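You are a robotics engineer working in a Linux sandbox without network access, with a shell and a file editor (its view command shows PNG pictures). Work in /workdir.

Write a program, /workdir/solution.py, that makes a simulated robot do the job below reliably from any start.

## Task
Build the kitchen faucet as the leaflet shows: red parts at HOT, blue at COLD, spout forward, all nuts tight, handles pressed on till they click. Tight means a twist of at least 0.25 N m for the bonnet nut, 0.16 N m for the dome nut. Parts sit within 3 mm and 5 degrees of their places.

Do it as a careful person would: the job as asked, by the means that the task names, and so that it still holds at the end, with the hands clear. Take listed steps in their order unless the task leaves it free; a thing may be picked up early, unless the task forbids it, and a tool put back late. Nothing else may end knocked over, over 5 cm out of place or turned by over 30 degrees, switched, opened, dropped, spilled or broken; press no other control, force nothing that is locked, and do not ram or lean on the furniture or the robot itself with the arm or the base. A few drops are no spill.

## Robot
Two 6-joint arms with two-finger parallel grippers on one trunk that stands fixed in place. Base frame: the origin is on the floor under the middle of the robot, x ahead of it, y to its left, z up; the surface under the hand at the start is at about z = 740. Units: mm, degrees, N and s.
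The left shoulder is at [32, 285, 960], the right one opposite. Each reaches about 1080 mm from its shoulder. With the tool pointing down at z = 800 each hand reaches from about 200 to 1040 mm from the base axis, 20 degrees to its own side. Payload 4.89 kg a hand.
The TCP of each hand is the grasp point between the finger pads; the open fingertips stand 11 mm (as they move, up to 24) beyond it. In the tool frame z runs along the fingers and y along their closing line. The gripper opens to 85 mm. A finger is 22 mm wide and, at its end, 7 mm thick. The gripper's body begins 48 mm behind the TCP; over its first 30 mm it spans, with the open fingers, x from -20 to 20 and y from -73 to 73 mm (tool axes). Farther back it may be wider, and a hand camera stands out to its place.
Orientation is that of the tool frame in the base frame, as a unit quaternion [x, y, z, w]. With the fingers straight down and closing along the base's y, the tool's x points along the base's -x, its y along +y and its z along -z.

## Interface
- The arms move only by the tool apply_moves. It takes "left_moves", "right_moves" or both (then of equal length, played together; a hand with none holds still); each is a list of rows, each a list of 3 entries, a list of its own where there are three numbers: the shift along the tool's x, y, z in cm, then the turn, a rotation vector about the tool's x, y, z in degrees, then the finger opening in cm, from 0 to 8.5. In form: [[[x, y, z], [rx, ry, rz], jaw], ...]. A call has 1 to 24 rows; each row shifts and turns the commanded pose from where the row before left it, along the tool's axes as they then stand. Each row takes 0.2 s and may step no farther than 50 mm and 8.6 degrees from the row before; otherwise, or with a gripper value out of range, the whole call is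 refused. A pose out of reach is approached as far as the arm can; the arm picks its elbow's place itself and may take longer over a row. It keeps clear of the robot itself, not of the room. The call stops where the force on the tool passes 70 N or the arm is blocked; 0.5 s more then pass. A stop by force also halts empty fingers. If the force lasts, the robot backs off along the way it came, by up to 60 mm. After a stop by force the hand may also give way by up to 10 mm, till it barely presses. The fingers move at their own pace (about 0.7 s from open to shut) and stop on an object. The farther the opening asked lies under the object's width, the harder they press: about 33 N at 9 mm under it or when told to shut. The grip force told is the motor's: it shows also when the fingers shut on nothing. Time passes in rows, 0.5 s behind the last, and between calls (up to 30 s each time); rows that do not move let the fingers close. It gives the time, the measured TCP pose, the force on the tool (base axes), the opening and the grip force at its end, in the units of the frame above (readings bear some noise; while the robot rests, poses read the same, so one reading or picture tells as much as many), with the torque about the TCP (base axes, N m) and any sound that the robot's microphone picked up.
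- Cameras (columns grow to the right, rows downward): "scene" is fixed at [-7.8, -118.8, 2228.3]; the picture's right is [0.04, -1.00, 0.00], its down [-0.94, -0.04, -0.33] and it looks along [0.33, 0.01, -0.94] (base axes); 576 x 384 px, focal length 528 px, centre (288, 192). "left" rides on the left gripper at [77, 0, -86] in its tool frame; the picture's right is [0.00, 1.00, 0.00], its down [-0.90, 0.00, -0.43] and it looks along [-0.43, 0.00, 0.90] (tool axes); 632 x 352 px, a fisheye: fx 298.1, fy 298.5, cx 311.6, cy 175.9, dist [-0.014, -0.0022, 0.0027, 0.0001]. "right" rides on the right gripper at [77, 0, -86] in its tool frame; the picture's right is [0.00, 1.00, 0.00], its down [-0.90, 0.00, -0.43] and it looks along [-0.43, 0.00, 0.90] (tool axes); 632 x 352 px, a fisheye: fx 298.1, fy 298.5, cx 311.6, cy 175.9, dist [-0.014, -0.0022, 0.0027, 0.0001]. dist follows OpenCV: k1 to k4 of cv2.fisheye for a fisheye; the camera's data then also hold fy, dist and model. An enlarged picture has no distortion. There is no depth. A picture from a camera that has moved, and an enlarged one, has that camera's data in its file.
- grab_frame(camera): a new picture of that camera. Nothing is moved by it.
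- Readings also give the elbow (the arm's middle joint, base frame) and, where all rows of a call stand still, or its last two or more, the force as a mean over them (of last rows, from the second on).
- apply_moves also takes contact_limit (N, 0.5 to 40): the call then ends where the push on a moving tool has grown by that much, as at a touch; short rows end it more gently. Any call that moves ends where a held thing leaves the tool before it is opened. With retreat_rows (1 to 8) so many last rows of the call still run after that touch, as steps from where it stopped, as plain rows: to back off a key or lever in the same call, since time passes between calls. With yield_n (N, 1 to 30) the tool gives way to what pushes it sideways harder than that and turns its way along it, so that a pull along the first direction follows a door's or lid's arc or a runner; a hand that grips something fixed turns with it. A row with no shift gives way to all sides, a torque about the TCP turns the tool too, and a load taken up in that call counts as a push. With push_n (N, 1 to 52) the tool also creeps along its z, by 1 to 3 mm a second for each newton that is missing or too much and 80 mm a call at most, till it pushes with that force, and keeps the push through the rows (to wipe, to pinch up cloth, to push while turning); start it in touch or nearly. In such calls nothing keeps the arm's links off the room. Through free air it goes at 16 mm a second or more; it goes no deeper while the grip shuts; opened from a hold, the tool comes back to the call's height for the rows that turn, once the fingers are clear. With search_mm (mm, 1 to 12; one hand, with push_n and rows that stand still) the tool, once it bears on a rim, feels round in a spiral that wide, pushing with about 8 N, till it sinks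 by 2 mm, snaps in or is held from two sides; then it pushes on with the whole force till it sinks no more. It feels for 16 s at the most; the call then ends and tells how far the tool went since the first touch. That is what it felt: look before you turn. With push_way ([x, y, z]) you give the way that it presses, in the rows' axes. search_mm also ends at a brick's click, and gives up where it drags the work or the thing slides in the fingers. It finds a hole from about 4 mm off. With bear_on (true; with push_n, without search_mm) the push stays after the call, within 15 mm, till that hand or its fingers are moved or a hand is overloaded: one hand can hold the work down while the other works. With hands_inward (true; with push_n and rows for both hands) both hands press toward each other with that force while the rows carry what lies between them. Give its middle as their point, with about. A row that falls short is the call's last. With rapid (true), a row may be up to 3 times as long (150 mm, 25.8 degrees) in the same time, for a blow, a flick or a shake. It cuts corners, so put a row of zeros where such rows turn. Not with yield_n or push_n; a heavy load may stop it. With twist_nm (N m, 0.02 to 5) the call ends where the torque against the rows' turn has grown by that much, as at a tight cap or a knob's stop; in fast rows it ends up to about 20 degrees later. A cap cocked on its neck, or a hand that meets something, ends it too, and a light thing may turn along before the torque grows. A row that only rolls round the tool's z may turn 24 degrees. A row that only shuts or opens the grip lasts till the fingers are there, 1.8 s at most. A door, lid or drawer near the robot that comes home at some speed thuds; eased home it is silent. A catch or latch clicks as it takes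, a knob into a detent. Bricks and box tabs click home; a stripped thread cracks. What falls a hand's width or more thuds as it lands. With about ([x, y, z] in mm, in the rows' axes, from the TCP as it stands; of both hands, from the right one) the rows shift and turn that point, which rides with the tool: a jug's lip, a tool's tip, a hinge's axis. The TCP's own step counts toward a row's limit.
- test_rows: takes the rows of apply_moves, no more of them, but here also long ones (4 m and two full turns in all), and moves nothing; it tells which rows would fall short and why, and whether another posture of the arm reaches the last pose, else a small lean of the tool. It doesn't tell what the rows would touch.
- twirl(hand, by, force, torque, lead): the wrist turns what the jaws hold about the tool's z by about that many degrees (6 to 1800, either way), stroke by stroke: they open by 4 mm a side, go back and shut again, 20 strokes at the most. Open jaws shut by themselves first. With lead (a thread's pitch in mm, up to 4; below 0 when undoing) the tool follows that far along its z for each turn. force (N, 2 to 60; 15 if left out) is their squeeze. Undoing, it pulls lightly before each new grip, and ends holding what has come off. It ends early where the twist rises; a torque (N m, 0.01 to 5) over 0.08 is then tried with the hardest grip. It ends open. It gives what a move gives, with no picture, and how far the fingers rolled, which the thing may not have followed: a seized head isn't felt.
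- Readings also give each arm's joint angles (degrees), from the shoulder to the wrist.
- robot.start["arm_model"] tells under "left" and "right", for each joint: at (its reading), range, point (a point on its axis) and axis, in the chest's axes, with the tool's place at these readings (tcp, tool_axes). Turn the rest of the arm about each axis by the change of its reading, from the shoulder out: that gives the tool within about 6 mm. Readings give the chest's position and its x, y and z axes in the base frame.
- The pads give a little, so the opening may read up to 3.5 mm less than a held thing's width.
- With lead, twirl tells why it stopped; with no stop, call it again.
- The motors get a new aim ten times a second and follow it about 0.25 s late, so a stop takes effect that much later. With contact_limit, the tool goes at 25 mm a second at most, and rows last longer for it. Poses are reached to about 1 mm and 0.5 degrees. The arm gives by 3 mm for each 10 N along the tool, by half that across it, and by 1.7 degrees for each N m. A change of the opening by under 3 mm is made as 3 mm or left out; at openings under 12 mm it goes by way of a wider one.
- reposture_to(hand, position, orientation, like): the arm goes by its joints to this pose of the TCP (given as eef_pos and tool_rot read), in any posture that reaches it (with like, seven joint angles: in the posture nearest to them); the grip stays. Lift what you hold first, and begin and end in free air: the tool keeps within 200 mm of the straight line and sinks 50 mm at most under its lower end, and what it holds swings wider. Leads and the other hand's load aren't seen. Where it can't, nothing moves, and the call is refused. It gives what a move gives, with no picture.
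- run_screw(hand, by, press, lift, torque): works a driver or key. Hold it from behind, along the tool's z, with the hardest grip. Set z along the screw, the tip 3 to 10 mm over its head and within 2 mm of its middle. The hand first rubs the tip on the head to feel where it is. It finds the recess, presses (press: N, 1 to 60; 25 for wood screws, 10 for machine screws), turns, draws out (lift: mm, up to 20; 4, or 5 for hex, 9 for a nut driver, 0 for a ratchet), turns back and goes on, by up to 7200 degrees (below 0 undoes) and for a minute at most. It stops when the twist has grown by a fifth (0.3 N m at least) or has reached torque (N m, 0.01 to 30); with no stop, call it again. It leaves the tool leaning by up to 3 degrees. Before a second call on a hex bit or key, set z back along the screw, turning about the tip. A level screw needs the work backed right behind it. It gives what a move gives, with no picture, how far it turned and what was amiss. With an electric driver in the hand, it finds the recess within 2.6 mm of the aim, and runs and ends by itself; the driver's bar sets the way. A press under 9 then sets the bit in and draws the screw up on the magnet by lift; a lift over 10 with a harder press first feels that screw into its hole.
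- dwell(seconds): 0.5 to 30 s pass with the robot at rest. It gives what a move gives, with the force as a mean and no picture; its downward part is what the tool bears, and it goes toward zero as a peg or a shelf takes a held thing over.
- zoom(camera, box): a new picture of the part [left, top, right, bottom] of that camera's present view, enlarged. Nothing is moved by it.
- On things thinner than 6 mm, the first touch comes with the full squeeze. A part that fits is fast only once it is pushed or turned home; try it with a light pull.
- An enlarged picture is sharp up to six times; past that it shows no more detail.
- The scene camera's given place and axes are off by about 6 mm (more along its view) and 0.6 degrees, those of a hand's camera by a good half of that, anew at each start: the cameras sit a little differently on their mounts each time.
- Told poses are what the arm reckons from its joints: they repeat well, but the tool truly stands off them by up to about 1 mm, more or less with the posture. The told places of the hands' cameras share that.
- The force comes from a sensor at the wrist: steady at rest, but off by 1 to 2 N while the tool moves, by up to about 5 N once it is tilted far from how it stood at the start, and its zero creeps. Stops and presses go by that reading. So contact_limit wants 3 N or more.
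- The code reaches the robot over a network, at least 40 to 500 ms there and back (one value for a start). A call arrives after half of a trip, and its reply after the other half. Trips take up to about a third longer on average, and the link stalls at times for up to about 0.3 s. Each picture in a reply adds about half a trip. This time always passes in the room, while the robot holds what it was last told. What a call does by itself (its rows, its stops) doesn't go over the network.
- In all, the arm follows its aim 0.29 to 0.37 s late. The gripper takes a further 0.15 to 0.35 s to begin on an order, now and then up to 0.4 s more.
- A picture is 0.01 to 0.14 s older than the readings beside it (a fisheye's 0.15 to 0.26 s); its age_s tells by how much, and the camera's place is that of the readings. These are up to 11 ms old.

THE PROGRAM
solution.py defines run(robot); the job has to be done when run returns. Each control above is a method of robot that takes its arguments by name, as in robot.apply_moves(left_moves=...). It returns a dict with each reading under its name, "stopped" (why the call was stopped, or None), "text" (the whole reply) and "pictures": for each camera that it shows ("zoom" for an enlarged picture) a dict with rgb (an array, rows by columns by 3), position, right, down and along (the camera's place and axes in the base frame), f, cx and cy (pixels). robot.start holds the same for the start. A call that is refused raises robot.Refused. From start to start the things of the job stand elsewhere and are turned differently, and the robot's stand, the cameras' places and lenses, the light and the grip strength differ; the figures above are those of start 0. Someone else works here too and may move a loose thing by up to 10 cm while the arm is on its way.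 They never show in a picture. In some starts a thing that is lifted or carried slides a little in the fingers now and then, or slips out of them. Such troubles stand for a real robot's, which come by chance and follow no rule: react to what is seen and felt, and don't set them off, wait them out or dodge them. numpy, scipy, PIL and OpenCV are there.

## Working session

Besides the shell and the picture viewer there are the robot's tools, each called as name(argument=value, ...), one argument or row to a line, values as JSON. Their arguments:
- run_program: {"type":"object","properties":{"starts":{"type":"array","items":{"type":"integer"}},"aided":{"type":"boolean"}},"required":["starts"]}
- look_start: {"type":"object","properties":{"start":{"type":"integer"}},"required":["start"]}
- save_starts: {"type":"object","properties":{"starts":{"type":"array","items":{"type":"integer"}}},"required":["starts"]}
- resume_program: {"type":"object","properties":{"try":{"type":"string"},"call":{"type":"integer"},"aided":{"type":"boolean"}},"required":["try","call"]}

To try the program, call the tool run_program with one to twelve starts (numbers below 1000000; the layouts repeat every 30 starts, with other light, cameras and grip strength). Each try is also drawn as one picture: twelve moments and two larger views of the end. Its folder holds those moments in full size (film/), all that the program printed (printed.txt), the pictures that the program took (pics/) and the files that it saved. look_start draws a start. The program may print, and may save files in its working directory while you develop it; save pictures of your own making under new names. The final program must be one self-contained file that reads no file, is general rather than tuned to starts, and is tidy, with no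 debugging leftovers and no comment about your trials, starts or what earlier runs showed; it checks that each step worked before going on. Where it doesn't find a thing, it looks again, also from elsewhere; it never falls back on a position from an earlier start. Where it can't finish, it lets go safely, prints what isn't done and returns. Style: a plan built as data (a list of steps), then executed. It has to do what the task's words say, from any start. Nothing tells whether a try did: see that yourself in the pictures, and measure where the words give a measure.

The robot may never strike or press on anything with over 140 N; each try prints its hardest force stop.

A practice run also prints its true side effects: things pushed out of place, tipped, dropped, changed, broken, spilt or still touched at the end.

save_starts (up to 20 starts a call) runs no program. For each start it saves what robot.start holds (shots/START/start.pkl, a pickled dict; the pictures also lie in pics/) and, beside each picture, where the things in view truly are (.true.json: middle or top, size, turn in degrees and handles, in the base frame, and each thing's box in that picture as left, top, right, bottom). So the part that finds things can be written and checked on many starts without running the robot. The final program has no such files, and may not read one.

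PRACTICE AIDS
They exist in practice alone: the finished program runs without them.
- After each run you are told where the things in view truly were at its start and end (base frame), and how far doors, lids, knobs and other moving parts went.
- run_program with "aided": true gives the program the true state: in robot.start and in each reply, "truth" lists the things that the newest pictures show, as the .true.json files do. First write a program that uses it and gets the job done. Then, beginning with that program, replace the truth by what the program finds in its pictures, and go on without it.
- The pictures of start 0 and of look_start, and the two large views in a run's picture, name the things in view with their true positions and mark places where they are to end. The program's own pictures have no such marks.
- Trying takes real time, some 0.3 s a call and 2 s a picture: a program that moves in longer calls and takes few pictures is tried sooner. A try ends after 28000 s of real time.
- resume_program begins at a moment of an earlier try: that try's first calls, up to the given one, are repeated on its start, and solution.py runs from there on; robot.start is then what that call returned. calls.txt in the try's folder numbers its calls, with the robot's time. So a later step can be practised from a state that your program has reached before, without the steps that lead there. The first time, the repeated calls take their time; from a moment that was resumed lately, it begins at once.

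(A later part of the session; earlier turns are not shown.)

run_program(
  starts=[60,61,62,63,64,65,66,72],
  aided=true,
)

```text
start 60: the program ran to its end; ended at 1340 s after 795 calls; force stops 0; side effects: none; picture: runs/024_start60/film.png
truly, at the start (base frame, mm): faucet body middle [550.0, -6.0, 789.0], turned -92.0 degrees; seat washer middle [649.0, 276.0, 743.0], turned 86.0 degrees; hot cartridge middle [448.0, -299.0, 763.0], turned 35.0 degrees; valve cover middle [539.0, 249.0, 758.0], turned -104.0 degrees; seat washer middle [422.0, -232.0, 743.0], turned -57.0 degrees; cold cartridge middle [433.0, 389.0, 763.0], turned -40.0 degrees; valve cover middle [737.0, -255.0, 758.0], turned 166.0 degrees; slip ring middle [386.0, 95.0, 757.0], turned -90.0 degrees; swing spout middle [669.0, -508.0, 775.0], turned 0.0 degrees; slip ring middle [386.0, 25.0, 757.0], turned -90.0 degrees; bonnet nut middle [386.0, 233.0, 747.0], turned -74.0 degrees; hot handle middle [368.0, -357.0, 753.0], turned -131.0 degrees; bonnet nut middle [356.0, -142.0, 747.0], turned -54.0 degrees; cold handle middle [444.0, 307.0, 753.0], turned -100.0 degrees; dome nut middle [675.0, 349.0, 751.0], turned -85.0 degrees; leaflet middle [783.0, 32.0, 873.0], turned -88.0 degrees
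truly, at the end (base frame, mm): faucet body middle [550.0, -7.0, 789.0], turned -92.0 degrees; seat washer middle [552.0, 93.0, 797.0], turned 65.0 degrees; hot cartridge middle [553.0, 94.0, 823.0], turned 64.0 degrees; valve cover middle [554.0, 93.0, 808.0], turned -151.0 degrees; seat washer middle [547.0, -106.0, 797.0], turned -38.0 degrees; cold cartridge middle [547.0, -107.0, 823.0], turned -86.0 degrees; valve cover middle [548.0, -107.0, 808.0], turned 165.0 degrees; slip ring middle [549.0, -6.0, 827.0], turned -121.0 degrees; swing spout middle [470.0, -5.0, 830.0], turned -91.0 degrees; slip ring middle [550.0, -7.0, 792.0], turned -71.0 degrees; bonnet nut middle [553.0, 93.0, 812.0], turned -102.0 degrees; hot handle middle [553.0, 94.0, 845.0], turned -87.0 degrees; bonnet nut middle [547.0, -107.0, 812.0], turned -66.0 degrees; cold handle middle [547.0, -107.0, 845.0], turned -146.0 degrees; dome nut middle [550.0, -7.0, 840.0], turned -115.0 degrees; spout rest middle [620.0, -428.0, 763.0], turned -105.0 degrees
2 setbacks; The faucet is built.; real 2071 cpu 128 MB 463

start 61: the program ran to its end; ended at 1345 s after 762 calls; force stops 0; side effects: none; picture: runs/024_start61/film.png
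truly, at the start (base frame, mm): faucet body middle [515.0, 100.0, 789.0], turned -90.0 degrees; seat washer middle [352.0, 426.0, 743.0], turned 96.0 degrees; hot cartridge middle [630.0, -205.0, 763.0], turned 61.0 degrees; valve cover middle [451.0, 528.0, 758.0], turned 106.0 degrees; seat washer middle [516.0, -146.0, 743.0], turned -146.0 degrees; cold cartridge middle [389.0, 101.0, 763.0], turned 150.0 degrees; valve cover middle [660.0, -66.0, 758.0], turned 164.0 degrees; slip ring middle [305.0, 168.0, 757.0], turned -85.0 degrees; swing spout middle [358.0, -317.0, 775.0], turned -72.0 degrees; slip ring middle [311.0, 98.0, 757.0], turned -85.0 degrees; bonnet nut middle [502.0, 356.0, 747.0], turned -47.0 degrees; hot handle middle [335.0, -184.0, 753.0], turned -61.0 degrees; bonnet nut middle [309.0, -78.0, 747.0], turned -133.0 degrees; cold handle middle [421.0, 414.0, 753.0], turned 17.0 degrees; dome nut middle [522.0, 438.0, 751.0], turned 104.0 degrees; leaflet middle [767.0, 207.0, 873.0], turned -78.0 degrees
truly, at the end (base frame, mm): faucet body middle [515.0, 100.0, 789.0], turned -90.0 degrees; seat washer middle [515.0, 200.0, 797.0], turned 42.0 degrees; hot cartridge middle [515.0, 200.0, 823.0], turned 91.0 degrees; valve cover middle [516.0, 200.0, 808.0], turned 47.0 degrees; seat washer middle [515.0, -1.0, 797.0], turned -128.0 degrees; cold cartridge middle [515.0, 0.0, 823.0], turned 150.0 degrees; valve cover middle [516.0, 0.0, 808.0], turned 104.0 degrees; slip ring middle [515.0, 100.0, 827.0], turned -120.0 degrees; swing spout middle [436.0, 100.0, 830.0], turned -90.0 degrees; slip ring middle [515.0, 100.0, 792.0], turned -67.0 degrees; bonnet nut middle [515.0, 200.0, 812.0], turned -71.0 degrees; hot handle middle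 [515.0, 200.0, 845.0], turned -30.0 degrees; bonnet nut middle [515.0, 0.0, 812.0], turned -146.0 degrees; cold handle middle [515.0, 0.0, 845.0], turned -30.0 degrees; dome nut middle [515.0, 100.0, 840.0], turned 60.0 degrees; spout rest middle [460.0, -305.0, 763.0], turned -66.0 degrees
1 setbacks; The faucet is built.; real 2099 cpu 119 MB 459

start 62: the program ran to its end; ended at 1398 s after 827 calls; force stops 0; side effects: none; picture: runs/024_start62/film.png
truly, at the start (base frame, mm): faucet body middle [544.0, 71.0, 789.0], turned -90.0 degrees; seat washer middle [451.0, 328.0, 743.0], turned -144.0 degrees; hot cartridge middle [363.0, -111.0, 763.0], turned -33.0 degrees; valve cover middle [578.0, 297.0, 758.0], turned -60.0 degrees; seat washer middle [337.0, 176.0, 743.0], turned 167.0 degrees; cold cartridge middle [323.0, 334.0, 763.0], turned -50.0 degrees; valve cover middle [342.0, -179.0, 758.0], turned -32.0 degrees; slip ring middle [370.0, 99.0, 757.0], turned -101.0 degrees; swing spout middle [551.0, -338.0, 766.0], turned -113.0 degrees; slip ring middle [357.0, 31.0, 757.0], turned -101.0 degrees; bonnet nut middle [423.0, 240.0, 747.0], turned -98.0 degrees; hot handle middle [343.0, -343.0, 753.0], turned 12.0 degrees; bonnet nut middle [498.0, -156.0, 747.0], turned -80.0 degrees; cold handle middle [322.0, 263.0, 753.0], turned 76.0 degrees; dome nut middle [562.0, 466.0, 751.0], turned 76.0 degrees; spout rest middle [616.0, -275.0, 763.0], turned -84.0 degrees
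truly, at the end (base frame, mm): faucet body middle [544.0, 71.0, 789.0], turned -90.0 degrees; seat washer middle [544.0, -29.0, 797.0], turned 161.0 degrees; hot cartridge middle [543.0, 171.0, 823.0], turned -21.0 degrees; valve cover middle [543.0, 171.0, 808.0], turned -75.0 degrees; seat washer middle [544.0, 172.0, 797.0], turned 168.0 degrees; cold cartridge middle [543.0, -28.0, 823.0], turned -96.0 degrees; valve cover middle [544.0, -28.0, 808.0], turned -77.0 degrees; slip ring middle [544.0, 71.0, 792.0], turned -106.0 degrees; swing spout middle [464.0, 71.0, 830.0], turned -90.0 degrees; slip ring middle [544.0, 71.0, 827.0], turned -144.0 degrees; bonnet nut middle [544.0, 171.0, 812.0], turned -110.0 degrees; hot handle middle [543.0, 171.0, 845.0], turned 54.0 degrees; bonnet nut middle [544.0, -29.0, 812.0], turned -74.0 degrees; cold handle middle [543.0, -28.0, 845.0], turned 46.0 degrees; dome nut middle [544.0, 71.0, 840.0], turned 35.0 degrees
2 setbacks; The faucet is built.; real 2060 cpu 137 MB 497

start 63: the program ran to its end; ended at 1423 s after 851 calls; force stops 0; side effects: none; picture: runs/024_start63/film.png
truly, at the start (base frame, mm): faucet body middle [515.0, -50.0, 789.0], turned -90.0 degrees; seat washer middle [388.0, 10.0, 749.0], turned -7.0 degrees; hot cartridge middle [342.0, -334.0, 763.0], turned 176.0 degrees; valve cover middle [680.0, 234.0, 758.0], turned 40.0 degrees; seat washer middle [385.0, 154.0, 747.0], turned 53.0 degrees; cold cartridge middle [462.0, 147.0, 763.0], turned -68.0 degrees; valve cover middle [412.0, -268.0, 758.0], turned 81.0 degrees; slip ring middle [354.0, 59.0, 757.0], turned -86.0 degrees; swing spout middle [521.0, -476.0, 775.0], turned -20.0 degrees; slip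 ring middle [359.0, -11.0, 757.0], turned -86.0 degrees; bonnet nut middle [485.0, 247.0, 747.0], turned -42.0 degrees; hot handle middle [355.0, -444.0, 753.0], turned 122.0 degrees; bonnet nut middle [348.0, -186.0, 747.0], turned -16.0 degrees; cold handle middle [356.0, 314.0, 753.0], turned -9.0 degrees; dome nut middle [437.0, 359.0, 751.0], turned -91.0 degrees; spout rest middle [595.0, -428.0, 763.0], turned -106.0 degrees
truly, at the end (base frame, mm): faucet body middle [515.0, -50.0, 789.0], turned -90.0 degrees; seat washer middle [515.0, 50.0, 797.0], turned 0.0 degrees; hot cartridge middle [515.0, 50.0, 823.0], turned -139.0 degrees; valve cover middle [516.0, -151.0, 808.0], turned 10.0 degrees; seat washer middle [516.0, -149.0, 797.0], turned 27.0 degrees; cold cartridge middle [515.0, -150.0, 823.0], turned -99.0 degrees; valve cover middle [515.0, 51.0, 808.0], turned 126.0 degrees; slip ring middle [515.0, -50.0, 827.0], turned -91.0 degrees; swing spout middle [436.0, -50.0, 830.0], turned -90.0 degrees; slip ring middle [516.0, -50.0, 792.0], turned -85.0 degrees; bonnet nut middle [515.0, 50.0, 812.0], turned -73.0 degrees; hot handle middle [515.0, 50.0, 845.0], turned -178.0 degrees; bonnet nut middle [515.0, -150.0, 812.0], turned -28.0 degrees; cold handle middle [515.0, -150.0, 845.0], turned -54.0 degrees; dome nut middle [515.0, -50.0, 840.0], turned -136.0 degrees; spout rest middle [595.0, -428.0, 763.0], turned -106.0 degrees
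1 setbacks; The faucet is built.; real 2132 cpu 114 MB 456

start 64: the program ran to its end; ended at 1179 s after 632 calls; force stops 0; side effects: none; picture: runs/024_start64/film.png
truly, at the start (base frame, mm): faucet body middle [598.0, -31.0, 789.0], turned -88.0 degrees; seat washer middle [575.0, 169.0, 743.0], turned -144.0 degrees; hot cartridge middle [691.0, -252.0, 763.0], turned 102.0 degrees; valve cover middle [653.0, 206.0, 758.0], turned 169.0 degrees; seat washer middle [453.0, -72.0, 743.0], turned -178.0 degrees; cold cartridge middle [381.0, 374.0, 763.0], turned -108.0 degrees; valve cover middle [343.0, -292.0, 758.0], turned -62.0 degrees; slip ring middle [398.0, 74.0, 757.0], turned -86.0 degrees; swing spout middle [607.0, -357.0, 787.0], turned -112.0 degrees; slip ring middle [403.0, 4.0, 757.0], turned -86.0 degrees; bonnet nut middle [580.0, 205.0, 747.0], turned -103.0 degrees; hot handle middle [352.0, -158.0, 753.0], turned 75.0 degrees; bonnet nut middle [437.0, -191.0, 747.0], turned -8.0 degrees; cold handle middle [376.0, 222.0, 753.0], turned 101.0 degrees; dome nut middle [593.0, 419.0, 751.0], turned -21.0 degrees; spout rest middle [622.0, -325.0, 763.0], turned -95.0 degrees
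truly, at the end (base frame, mm): faucet body middle [598.0, -31.0, 789.0], turned -88.0 degrees; seat washer middle [602.0, -131.0, 797.0], turned 175.0 degrees; hot cartridge middle [594.0, 69.0, 823.0], turned 135.0 degrees; valve cover middle [595.0, 69.0, 808.0], turned -23.0 degrees; seat washer middle [594.0, 69.0, 797.0], turned -172.0 degrees; cold cartridge middle [601.0, -130.0, 823.0], turned -170.0 degrees; valve cover middle [424.0, -379.0, 758.0], turned -96.0 degrees; slip ring middle [398.0, 74.0, 757.0], turned -86.0 degrees; swing spout middle [607.0, -357.0, 787.0], turned -112.0 degrees; slip ring middle [403.0, 4.0, 757.0], turned -86.0 degrees; bonnet nut middle [594.0, 69.0, 812.0], turned -130.0 degrees; hot handle middle [352.0, -158.0, 753.0], turned 75.0 degrees; bonnet nut middle [602.0, -131.0, 812.0], turned -19.0 degrees; cold handle middle [376.0, 222.0, 753.0], turned 101.0 degrees; dome nut middle [593.0, 419.0, 751.0], turned -21.0 degrees; spout rest middle [622.0, -325.0, 763.0], turned -95.0 degrees
6 setbacks; Not done: mount the valve cover at COLD; mount the hot handl; real 1416 cpu 105 MB 410

start 65: the program ran to its end; ended at 1253 s after 733 calls; force stops 0; side effects: none; picture: runs/024_start65/film.png
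truly, at the start (base frame, mm): faucet body middle [460.0, -13.0, 789.0], turned -88.0 degrees; seat washer middle [258.0, -52.0, 754.0], turned -7.0 degrees; hot cartridge middle [516.0, -212.0, 763.0], turned 180.0 degrees; valve cover middle [543.0, 303.0, 758.0], turned -104.0 degrees; seat washer middle [292.0, -395.0, 743.0], turned 177.0 degrees; cold cartridge middle [332.0, 83.0, 763.0], turned 0.0 degrees; valve cover middle [505.0, -288.0, 758.0], turned 88.0 degrees; slip ring middle [239.0, -22.0, 757.0], turned -85.0 degrees; swing spout middle [513.0, -515.0, 774.0], turned -22.0 degrees; slip ring middle [244.0, -92.0, 757.0], turned -85.0 degrees; bonnet nut middle [440.0, 231.0, 747.0], turned 29.0 degrees; hot handle middle [285.0, -317.0, 753.0], turned 98.0 degrees; bonnet nut middle [391.0, -278.0, 747.0], turned -140.0 degrees; cold handle middle [323.0, 347.0, 753.0], turned -147.0 degrees; dome nut middle [390.0, 348.0, 751.0], turned -99.0 degrees; spout rest middle [552.0, -422.0, 763.0], turned -98.0 degrees
truly, at the end (base frame, mm): faucet body middle [460.0, -13.0, 789.0], turned -88.0 degrees; seat washer middle [456.0, 88.0, 797.0], turned 59.0 degrees; hot cartridge middle [456.0, 87.0, 823.0], turned -148.0 degrees; valve cover middle [456.0, 86.0, 808.0], turned -147.0 degrees; seat washer middle [465.0, -113.0, 797.0], turned -129.0 degrees; cold cartridge middle [464.0, -113.0, 823.0], turned -28.0 degrees; valve cover middle [464.0, -112.0, 808.0], turned 135.0 degrees; slip ring middle [461.0, -13.0, 792.0], turned -64.0 degrees; swing spout middle [381.0, -16.0, 830.0], turned -88.0 degrees; slip ring middle [460.0, -13.0, 827.0], turned -118.0 degrees; bonnet nut middle [456.0, 87.0, 812.0], turned 4.0 degrees; hot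 handle middle [456.0, 87.0, 845.0], turned 145.0 degrees; bonnet nut middle [464.0, -113.0, 812.0], turned -134.0 degrees; cold handle middle [464.0, -113.0, 845.0], turned 154.0 degrees; dome nut middle [460.0, -13.0, 840.0], turned -139.0 degrees; spout rest middle [552.0, -421.0, 763.0], turned -98.0 degrees
0 setbacks; The faucet is built.; real 1879 cpu 111 MB 440

start 66: the program ran to its end; ended at 1694 s after 1085 calls; force stops 0; side effects: none; picture: runs/024_start66/film.png
truly, at the start (base frame, mm): faucet body middle [735.0, 8.0, 789.0], turned -103.0 degrees; seat washer middle [529.0, -228.0, 743.0], turned -119.0 degrees; hot cartridge middle [842.0, -244.0, 763.0], turned -159.0 degrees; valve cover middle [710.0, 394.0, 758.0], turned 119.0 degrees; seat washer middle [752.0, -247.0, 743.0], turned -22.0 degrees; cold cartridge middle [544.0, 192.0, 763.0], turned -95.0 degrees; valve cover middle [766.0, -488.0, 758.0], turned 77.0 degrees; slip ring middle [555.0, 3.0, 757.0], turned -87.0 degrees; swing spout middle [859.0, -312.0, 755.0], turned 168.0 degrees; slip ring middle [559.0, -67.0, 757.0], turned -87.0 degrees; bonnet nut middle [701.0, 225.0, 747.0], turned -77.0 degrees; hot handle middle [606.0, -382.0, 753.0], turned -112.0 degrees; bonnet nut middle [603.0, -285.0, 747.0], turned -125.0 degrees; cold handle middle [602.0, 320.0, 753.0], turned -86.0 degrees; dome nut middle [777.0, 321.0, 751.0], turned -24.0 degrees; washer board middle [557.0, -32.0, 747.0], turned -87.0 degrees
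truly, at the end (base frame, mm): faucet body middle [735.0, 8.0, 789.0], turned -103.0 degrees; seat washer middle [758.0, 106.0, 797.0], turned -100.0 degrees; hot cartridge middle [758.0, 106.0, 823.0], turned -145.0 degrees; valve cover middle [758.0, 106.0, 808.0], turned 76.0 degrees; seat washer middle [713.0, -89.0, 797.0], turned 5.0 degrees; cold cartridge middle [713.0, -88.0, 823.0], turned -108.0 degrees; valve cover middle [713.0, -88.0, 808.0], turned 153.0 degrees; slip ring middle [735.0, 9.0, 792.0], turned -84.0 degrees; swing spout middle [648.0, -481.0, 755.0], turned 116.0 degrees; slip ring middle [559.0, -67.0, 757.0], turned -87.0 degrees; bonnet nut middle [758.0, 106.0, 812.0], turned -102.0 degrees; hot handle middle [758.0, 106.0, 845.0], turned -82.0 degrees; bonnet nut middle [713.0, -89.0, 812.0], turned -116.0 degrees; cold handle middle [713.0, -88.0, 845.0], turned -114.0 degrees; dome nut middle [777.0, 321.0, 751.0], turned -24.0 degrees
5 setbacks; Not done: mount the swing spout at POST; mount the slip ring; real 2086 cpu 213 MB 462

start 72: the program ran to its end; ended at 1269 s after 760 calls; force stops 0; side effects: none; picture: runs/024_start72/film.png
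truly, at the start (base frame, mm): faucet body middle [506.0, -44.0, 789.0], turned -99.0 degrees; seat washer middle [229.0, 275.0, 743.0], turned 38.0 degrees; hot cartridge middle [500.0, -350.0, 763.0], turned 94.0 degrees; valve cover middle [430.0, 207.0, 758.0], turned -88.0 degrees; seat washer middle [326.0, -100.0, 743.0], turned -128.0 degrees; cold cartridge middle [364.0, 89.0, 763.0], turned 146.0 degrees; valve cover middle [639.0, -258.0, 758.0], turned -3.0 degrees; slip ring middle [234.0, -43.0, 757.0], turned -89.0 degrees; swing spout middle [451.0, -518.0, 766.0], turned 107.0 degrees; slip ring middle [236.0, -113.0, 757.0], turned -89.0 degrees; bonnet nut middle [585.0, 193.0, 747.0], turned 140.0 degrees; hot handle middle [250.0, -320.0, 753.0], turned -73.0 degrees; bonnet nut middle [376.0, -302.0, 747.0], turned -86.0 degrees; cold handle middle [319.0, 155.0, 753.0], turned 6.0 degrees; dome nut middle [522.0, 306.0, 751.0], turned -22.0 degrees; spout rest middle [452.0, -435.0, 763.0], turned -90.0 degrees
truly, at the end (base frame, mm): faucet body middle [506.0, -45.0, 789.0], turned -99.0 degrees; seat washer middle [490.0, -143.0, 797.0], turned 0.0 degrees; hot cartridge middle [523.0, 54.0, 823.0], turned 130.0 degrees; valve cover middle [523.0, 54.0, 808.0], turned -113.0 degrees; seat washer middle [523.0, 54.0, 797.0], turned -132.0 degrees; cold cartridge middle [490.0, -143.0, 823.0], turned 119.0 degrees; valve cover middle [490.0, -143.0, 808.0], turned 18.0 degrees; slip ring middle [507.0, -45.0, 792.0], turned -64.0 degrees; swing spout middle [428.0, -30.0, 830.0], turned -100.0 degrees; slip ring middle [507.0, -45.0, 827.0], turned -101.0 degrees; bonnet nut middle [523.0, 54.0, 812.0], turned 92.0 degrees; hot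 handle middle [523.0, 54.0, 845.0], turned -28.0 degrees; bonnet nut middle [490.0, -143.0, 812.0], turned -74.0 degrees; cold handle middle [490.0, -143.0, 845.0], turned -19.0 degrees; dome nut middle [506.0, -45.0, 840.0], turned -58.0 degrees; spout rest middle [452.0, -435.0, 763.0], turned -90.0 degrees
0 setbacks; The faucet is built.; real 1915 cpu 117 MB 451
```

```bash
cd /workdir; ls runs | tail -12; for s in 60 61 62 63 64 65 66 72; do echo "=== $s"; grep '!!' runs/024_start$s/log.txt | cut -c1-260; done
```

```text
022_start47
022_start48
022_start49
023_start42
024_start60
024_start61
024_start62
024_start63
024_start64
024_start65
024_start66
024_start72
=== 60
[226s c163] !! mount the hot cartridge at HOT: the hot cartridge is no longer where it was seen
[1210s c706] !! aim the spout forward: the spout is not seen on its post
[1340s c795] !! The faucet is built.
=== 61
[1021s c596] !! mount the dome nut at POST: the fingers do not hold the dome nut
[1344s c762] !! The faucet is built.
=== 62
[228s c164] !! mount the hot cartridge at HOT: the hot cartridge slipped out of the left hand
[1276s c750] !! aim the spout forward: the spout is not seen on its post
[1398s c827] !! The faucet is built.
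=== 63
[997s c616] !! mount the swing spout at POST: the swing spout does not go onto its seat
[1423s c851] !! The faucet is built.
=== 64
[330s c199] !! mount the cold cartridge at COLD: the cold cartridge slipped out of the left hand
[804s c400] !! mount the valve cover at HOT: the valve cover slipped out of the left hand
[983s c506] !! mount the valve cover at COLD: the valve cover slipped out of the right hand
[1161s c617] !! mount the valve cover at COLD: the right hand fell short
[1167s c622] !! mount the valve cover at COLD: the right hand fell short
[1173s c627] !! mount the valve cover at COLD: the right hand fell short
[1178s c632] !! Not done: mount the valve cover at COLD; mount the hot handle at HOT; press the hot handle at HOT; mount the cold handle at COLD; press the cold handle at COLD; mount the slip ring at POST; clear the way for the spout; mount the swing spout at 
=== 65
[1253s c733] !! The faucet is built.
=== 66
[216s c157] !! mount the hot cartridge at HOT: the hot cartridge is no longer where it was seen
[1234s c750] !! mount the swing spout at POST: the swing spout is no longer where it was seen
[1442s c903] !! mount the swing spout at POST: the swing spout is no longer where it was seen
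[1536s c969] !! mount the swing spout at POST: the swing spout is no longer where it was seen
[1684s c1079] !! mount the swing spout at POST: the swing spout is no longer where it was seen
[1694s c1085] !! Not done: mount the swing spout at POST; mount the slip ring at POST; mount the dome nut at POST; tighten the dome nut at POST; aim the spout forward; try that the dome nut has stayed tight; see that the spout has stayed forward
=== 72
[1269s c760] !! The faucet is built.
```

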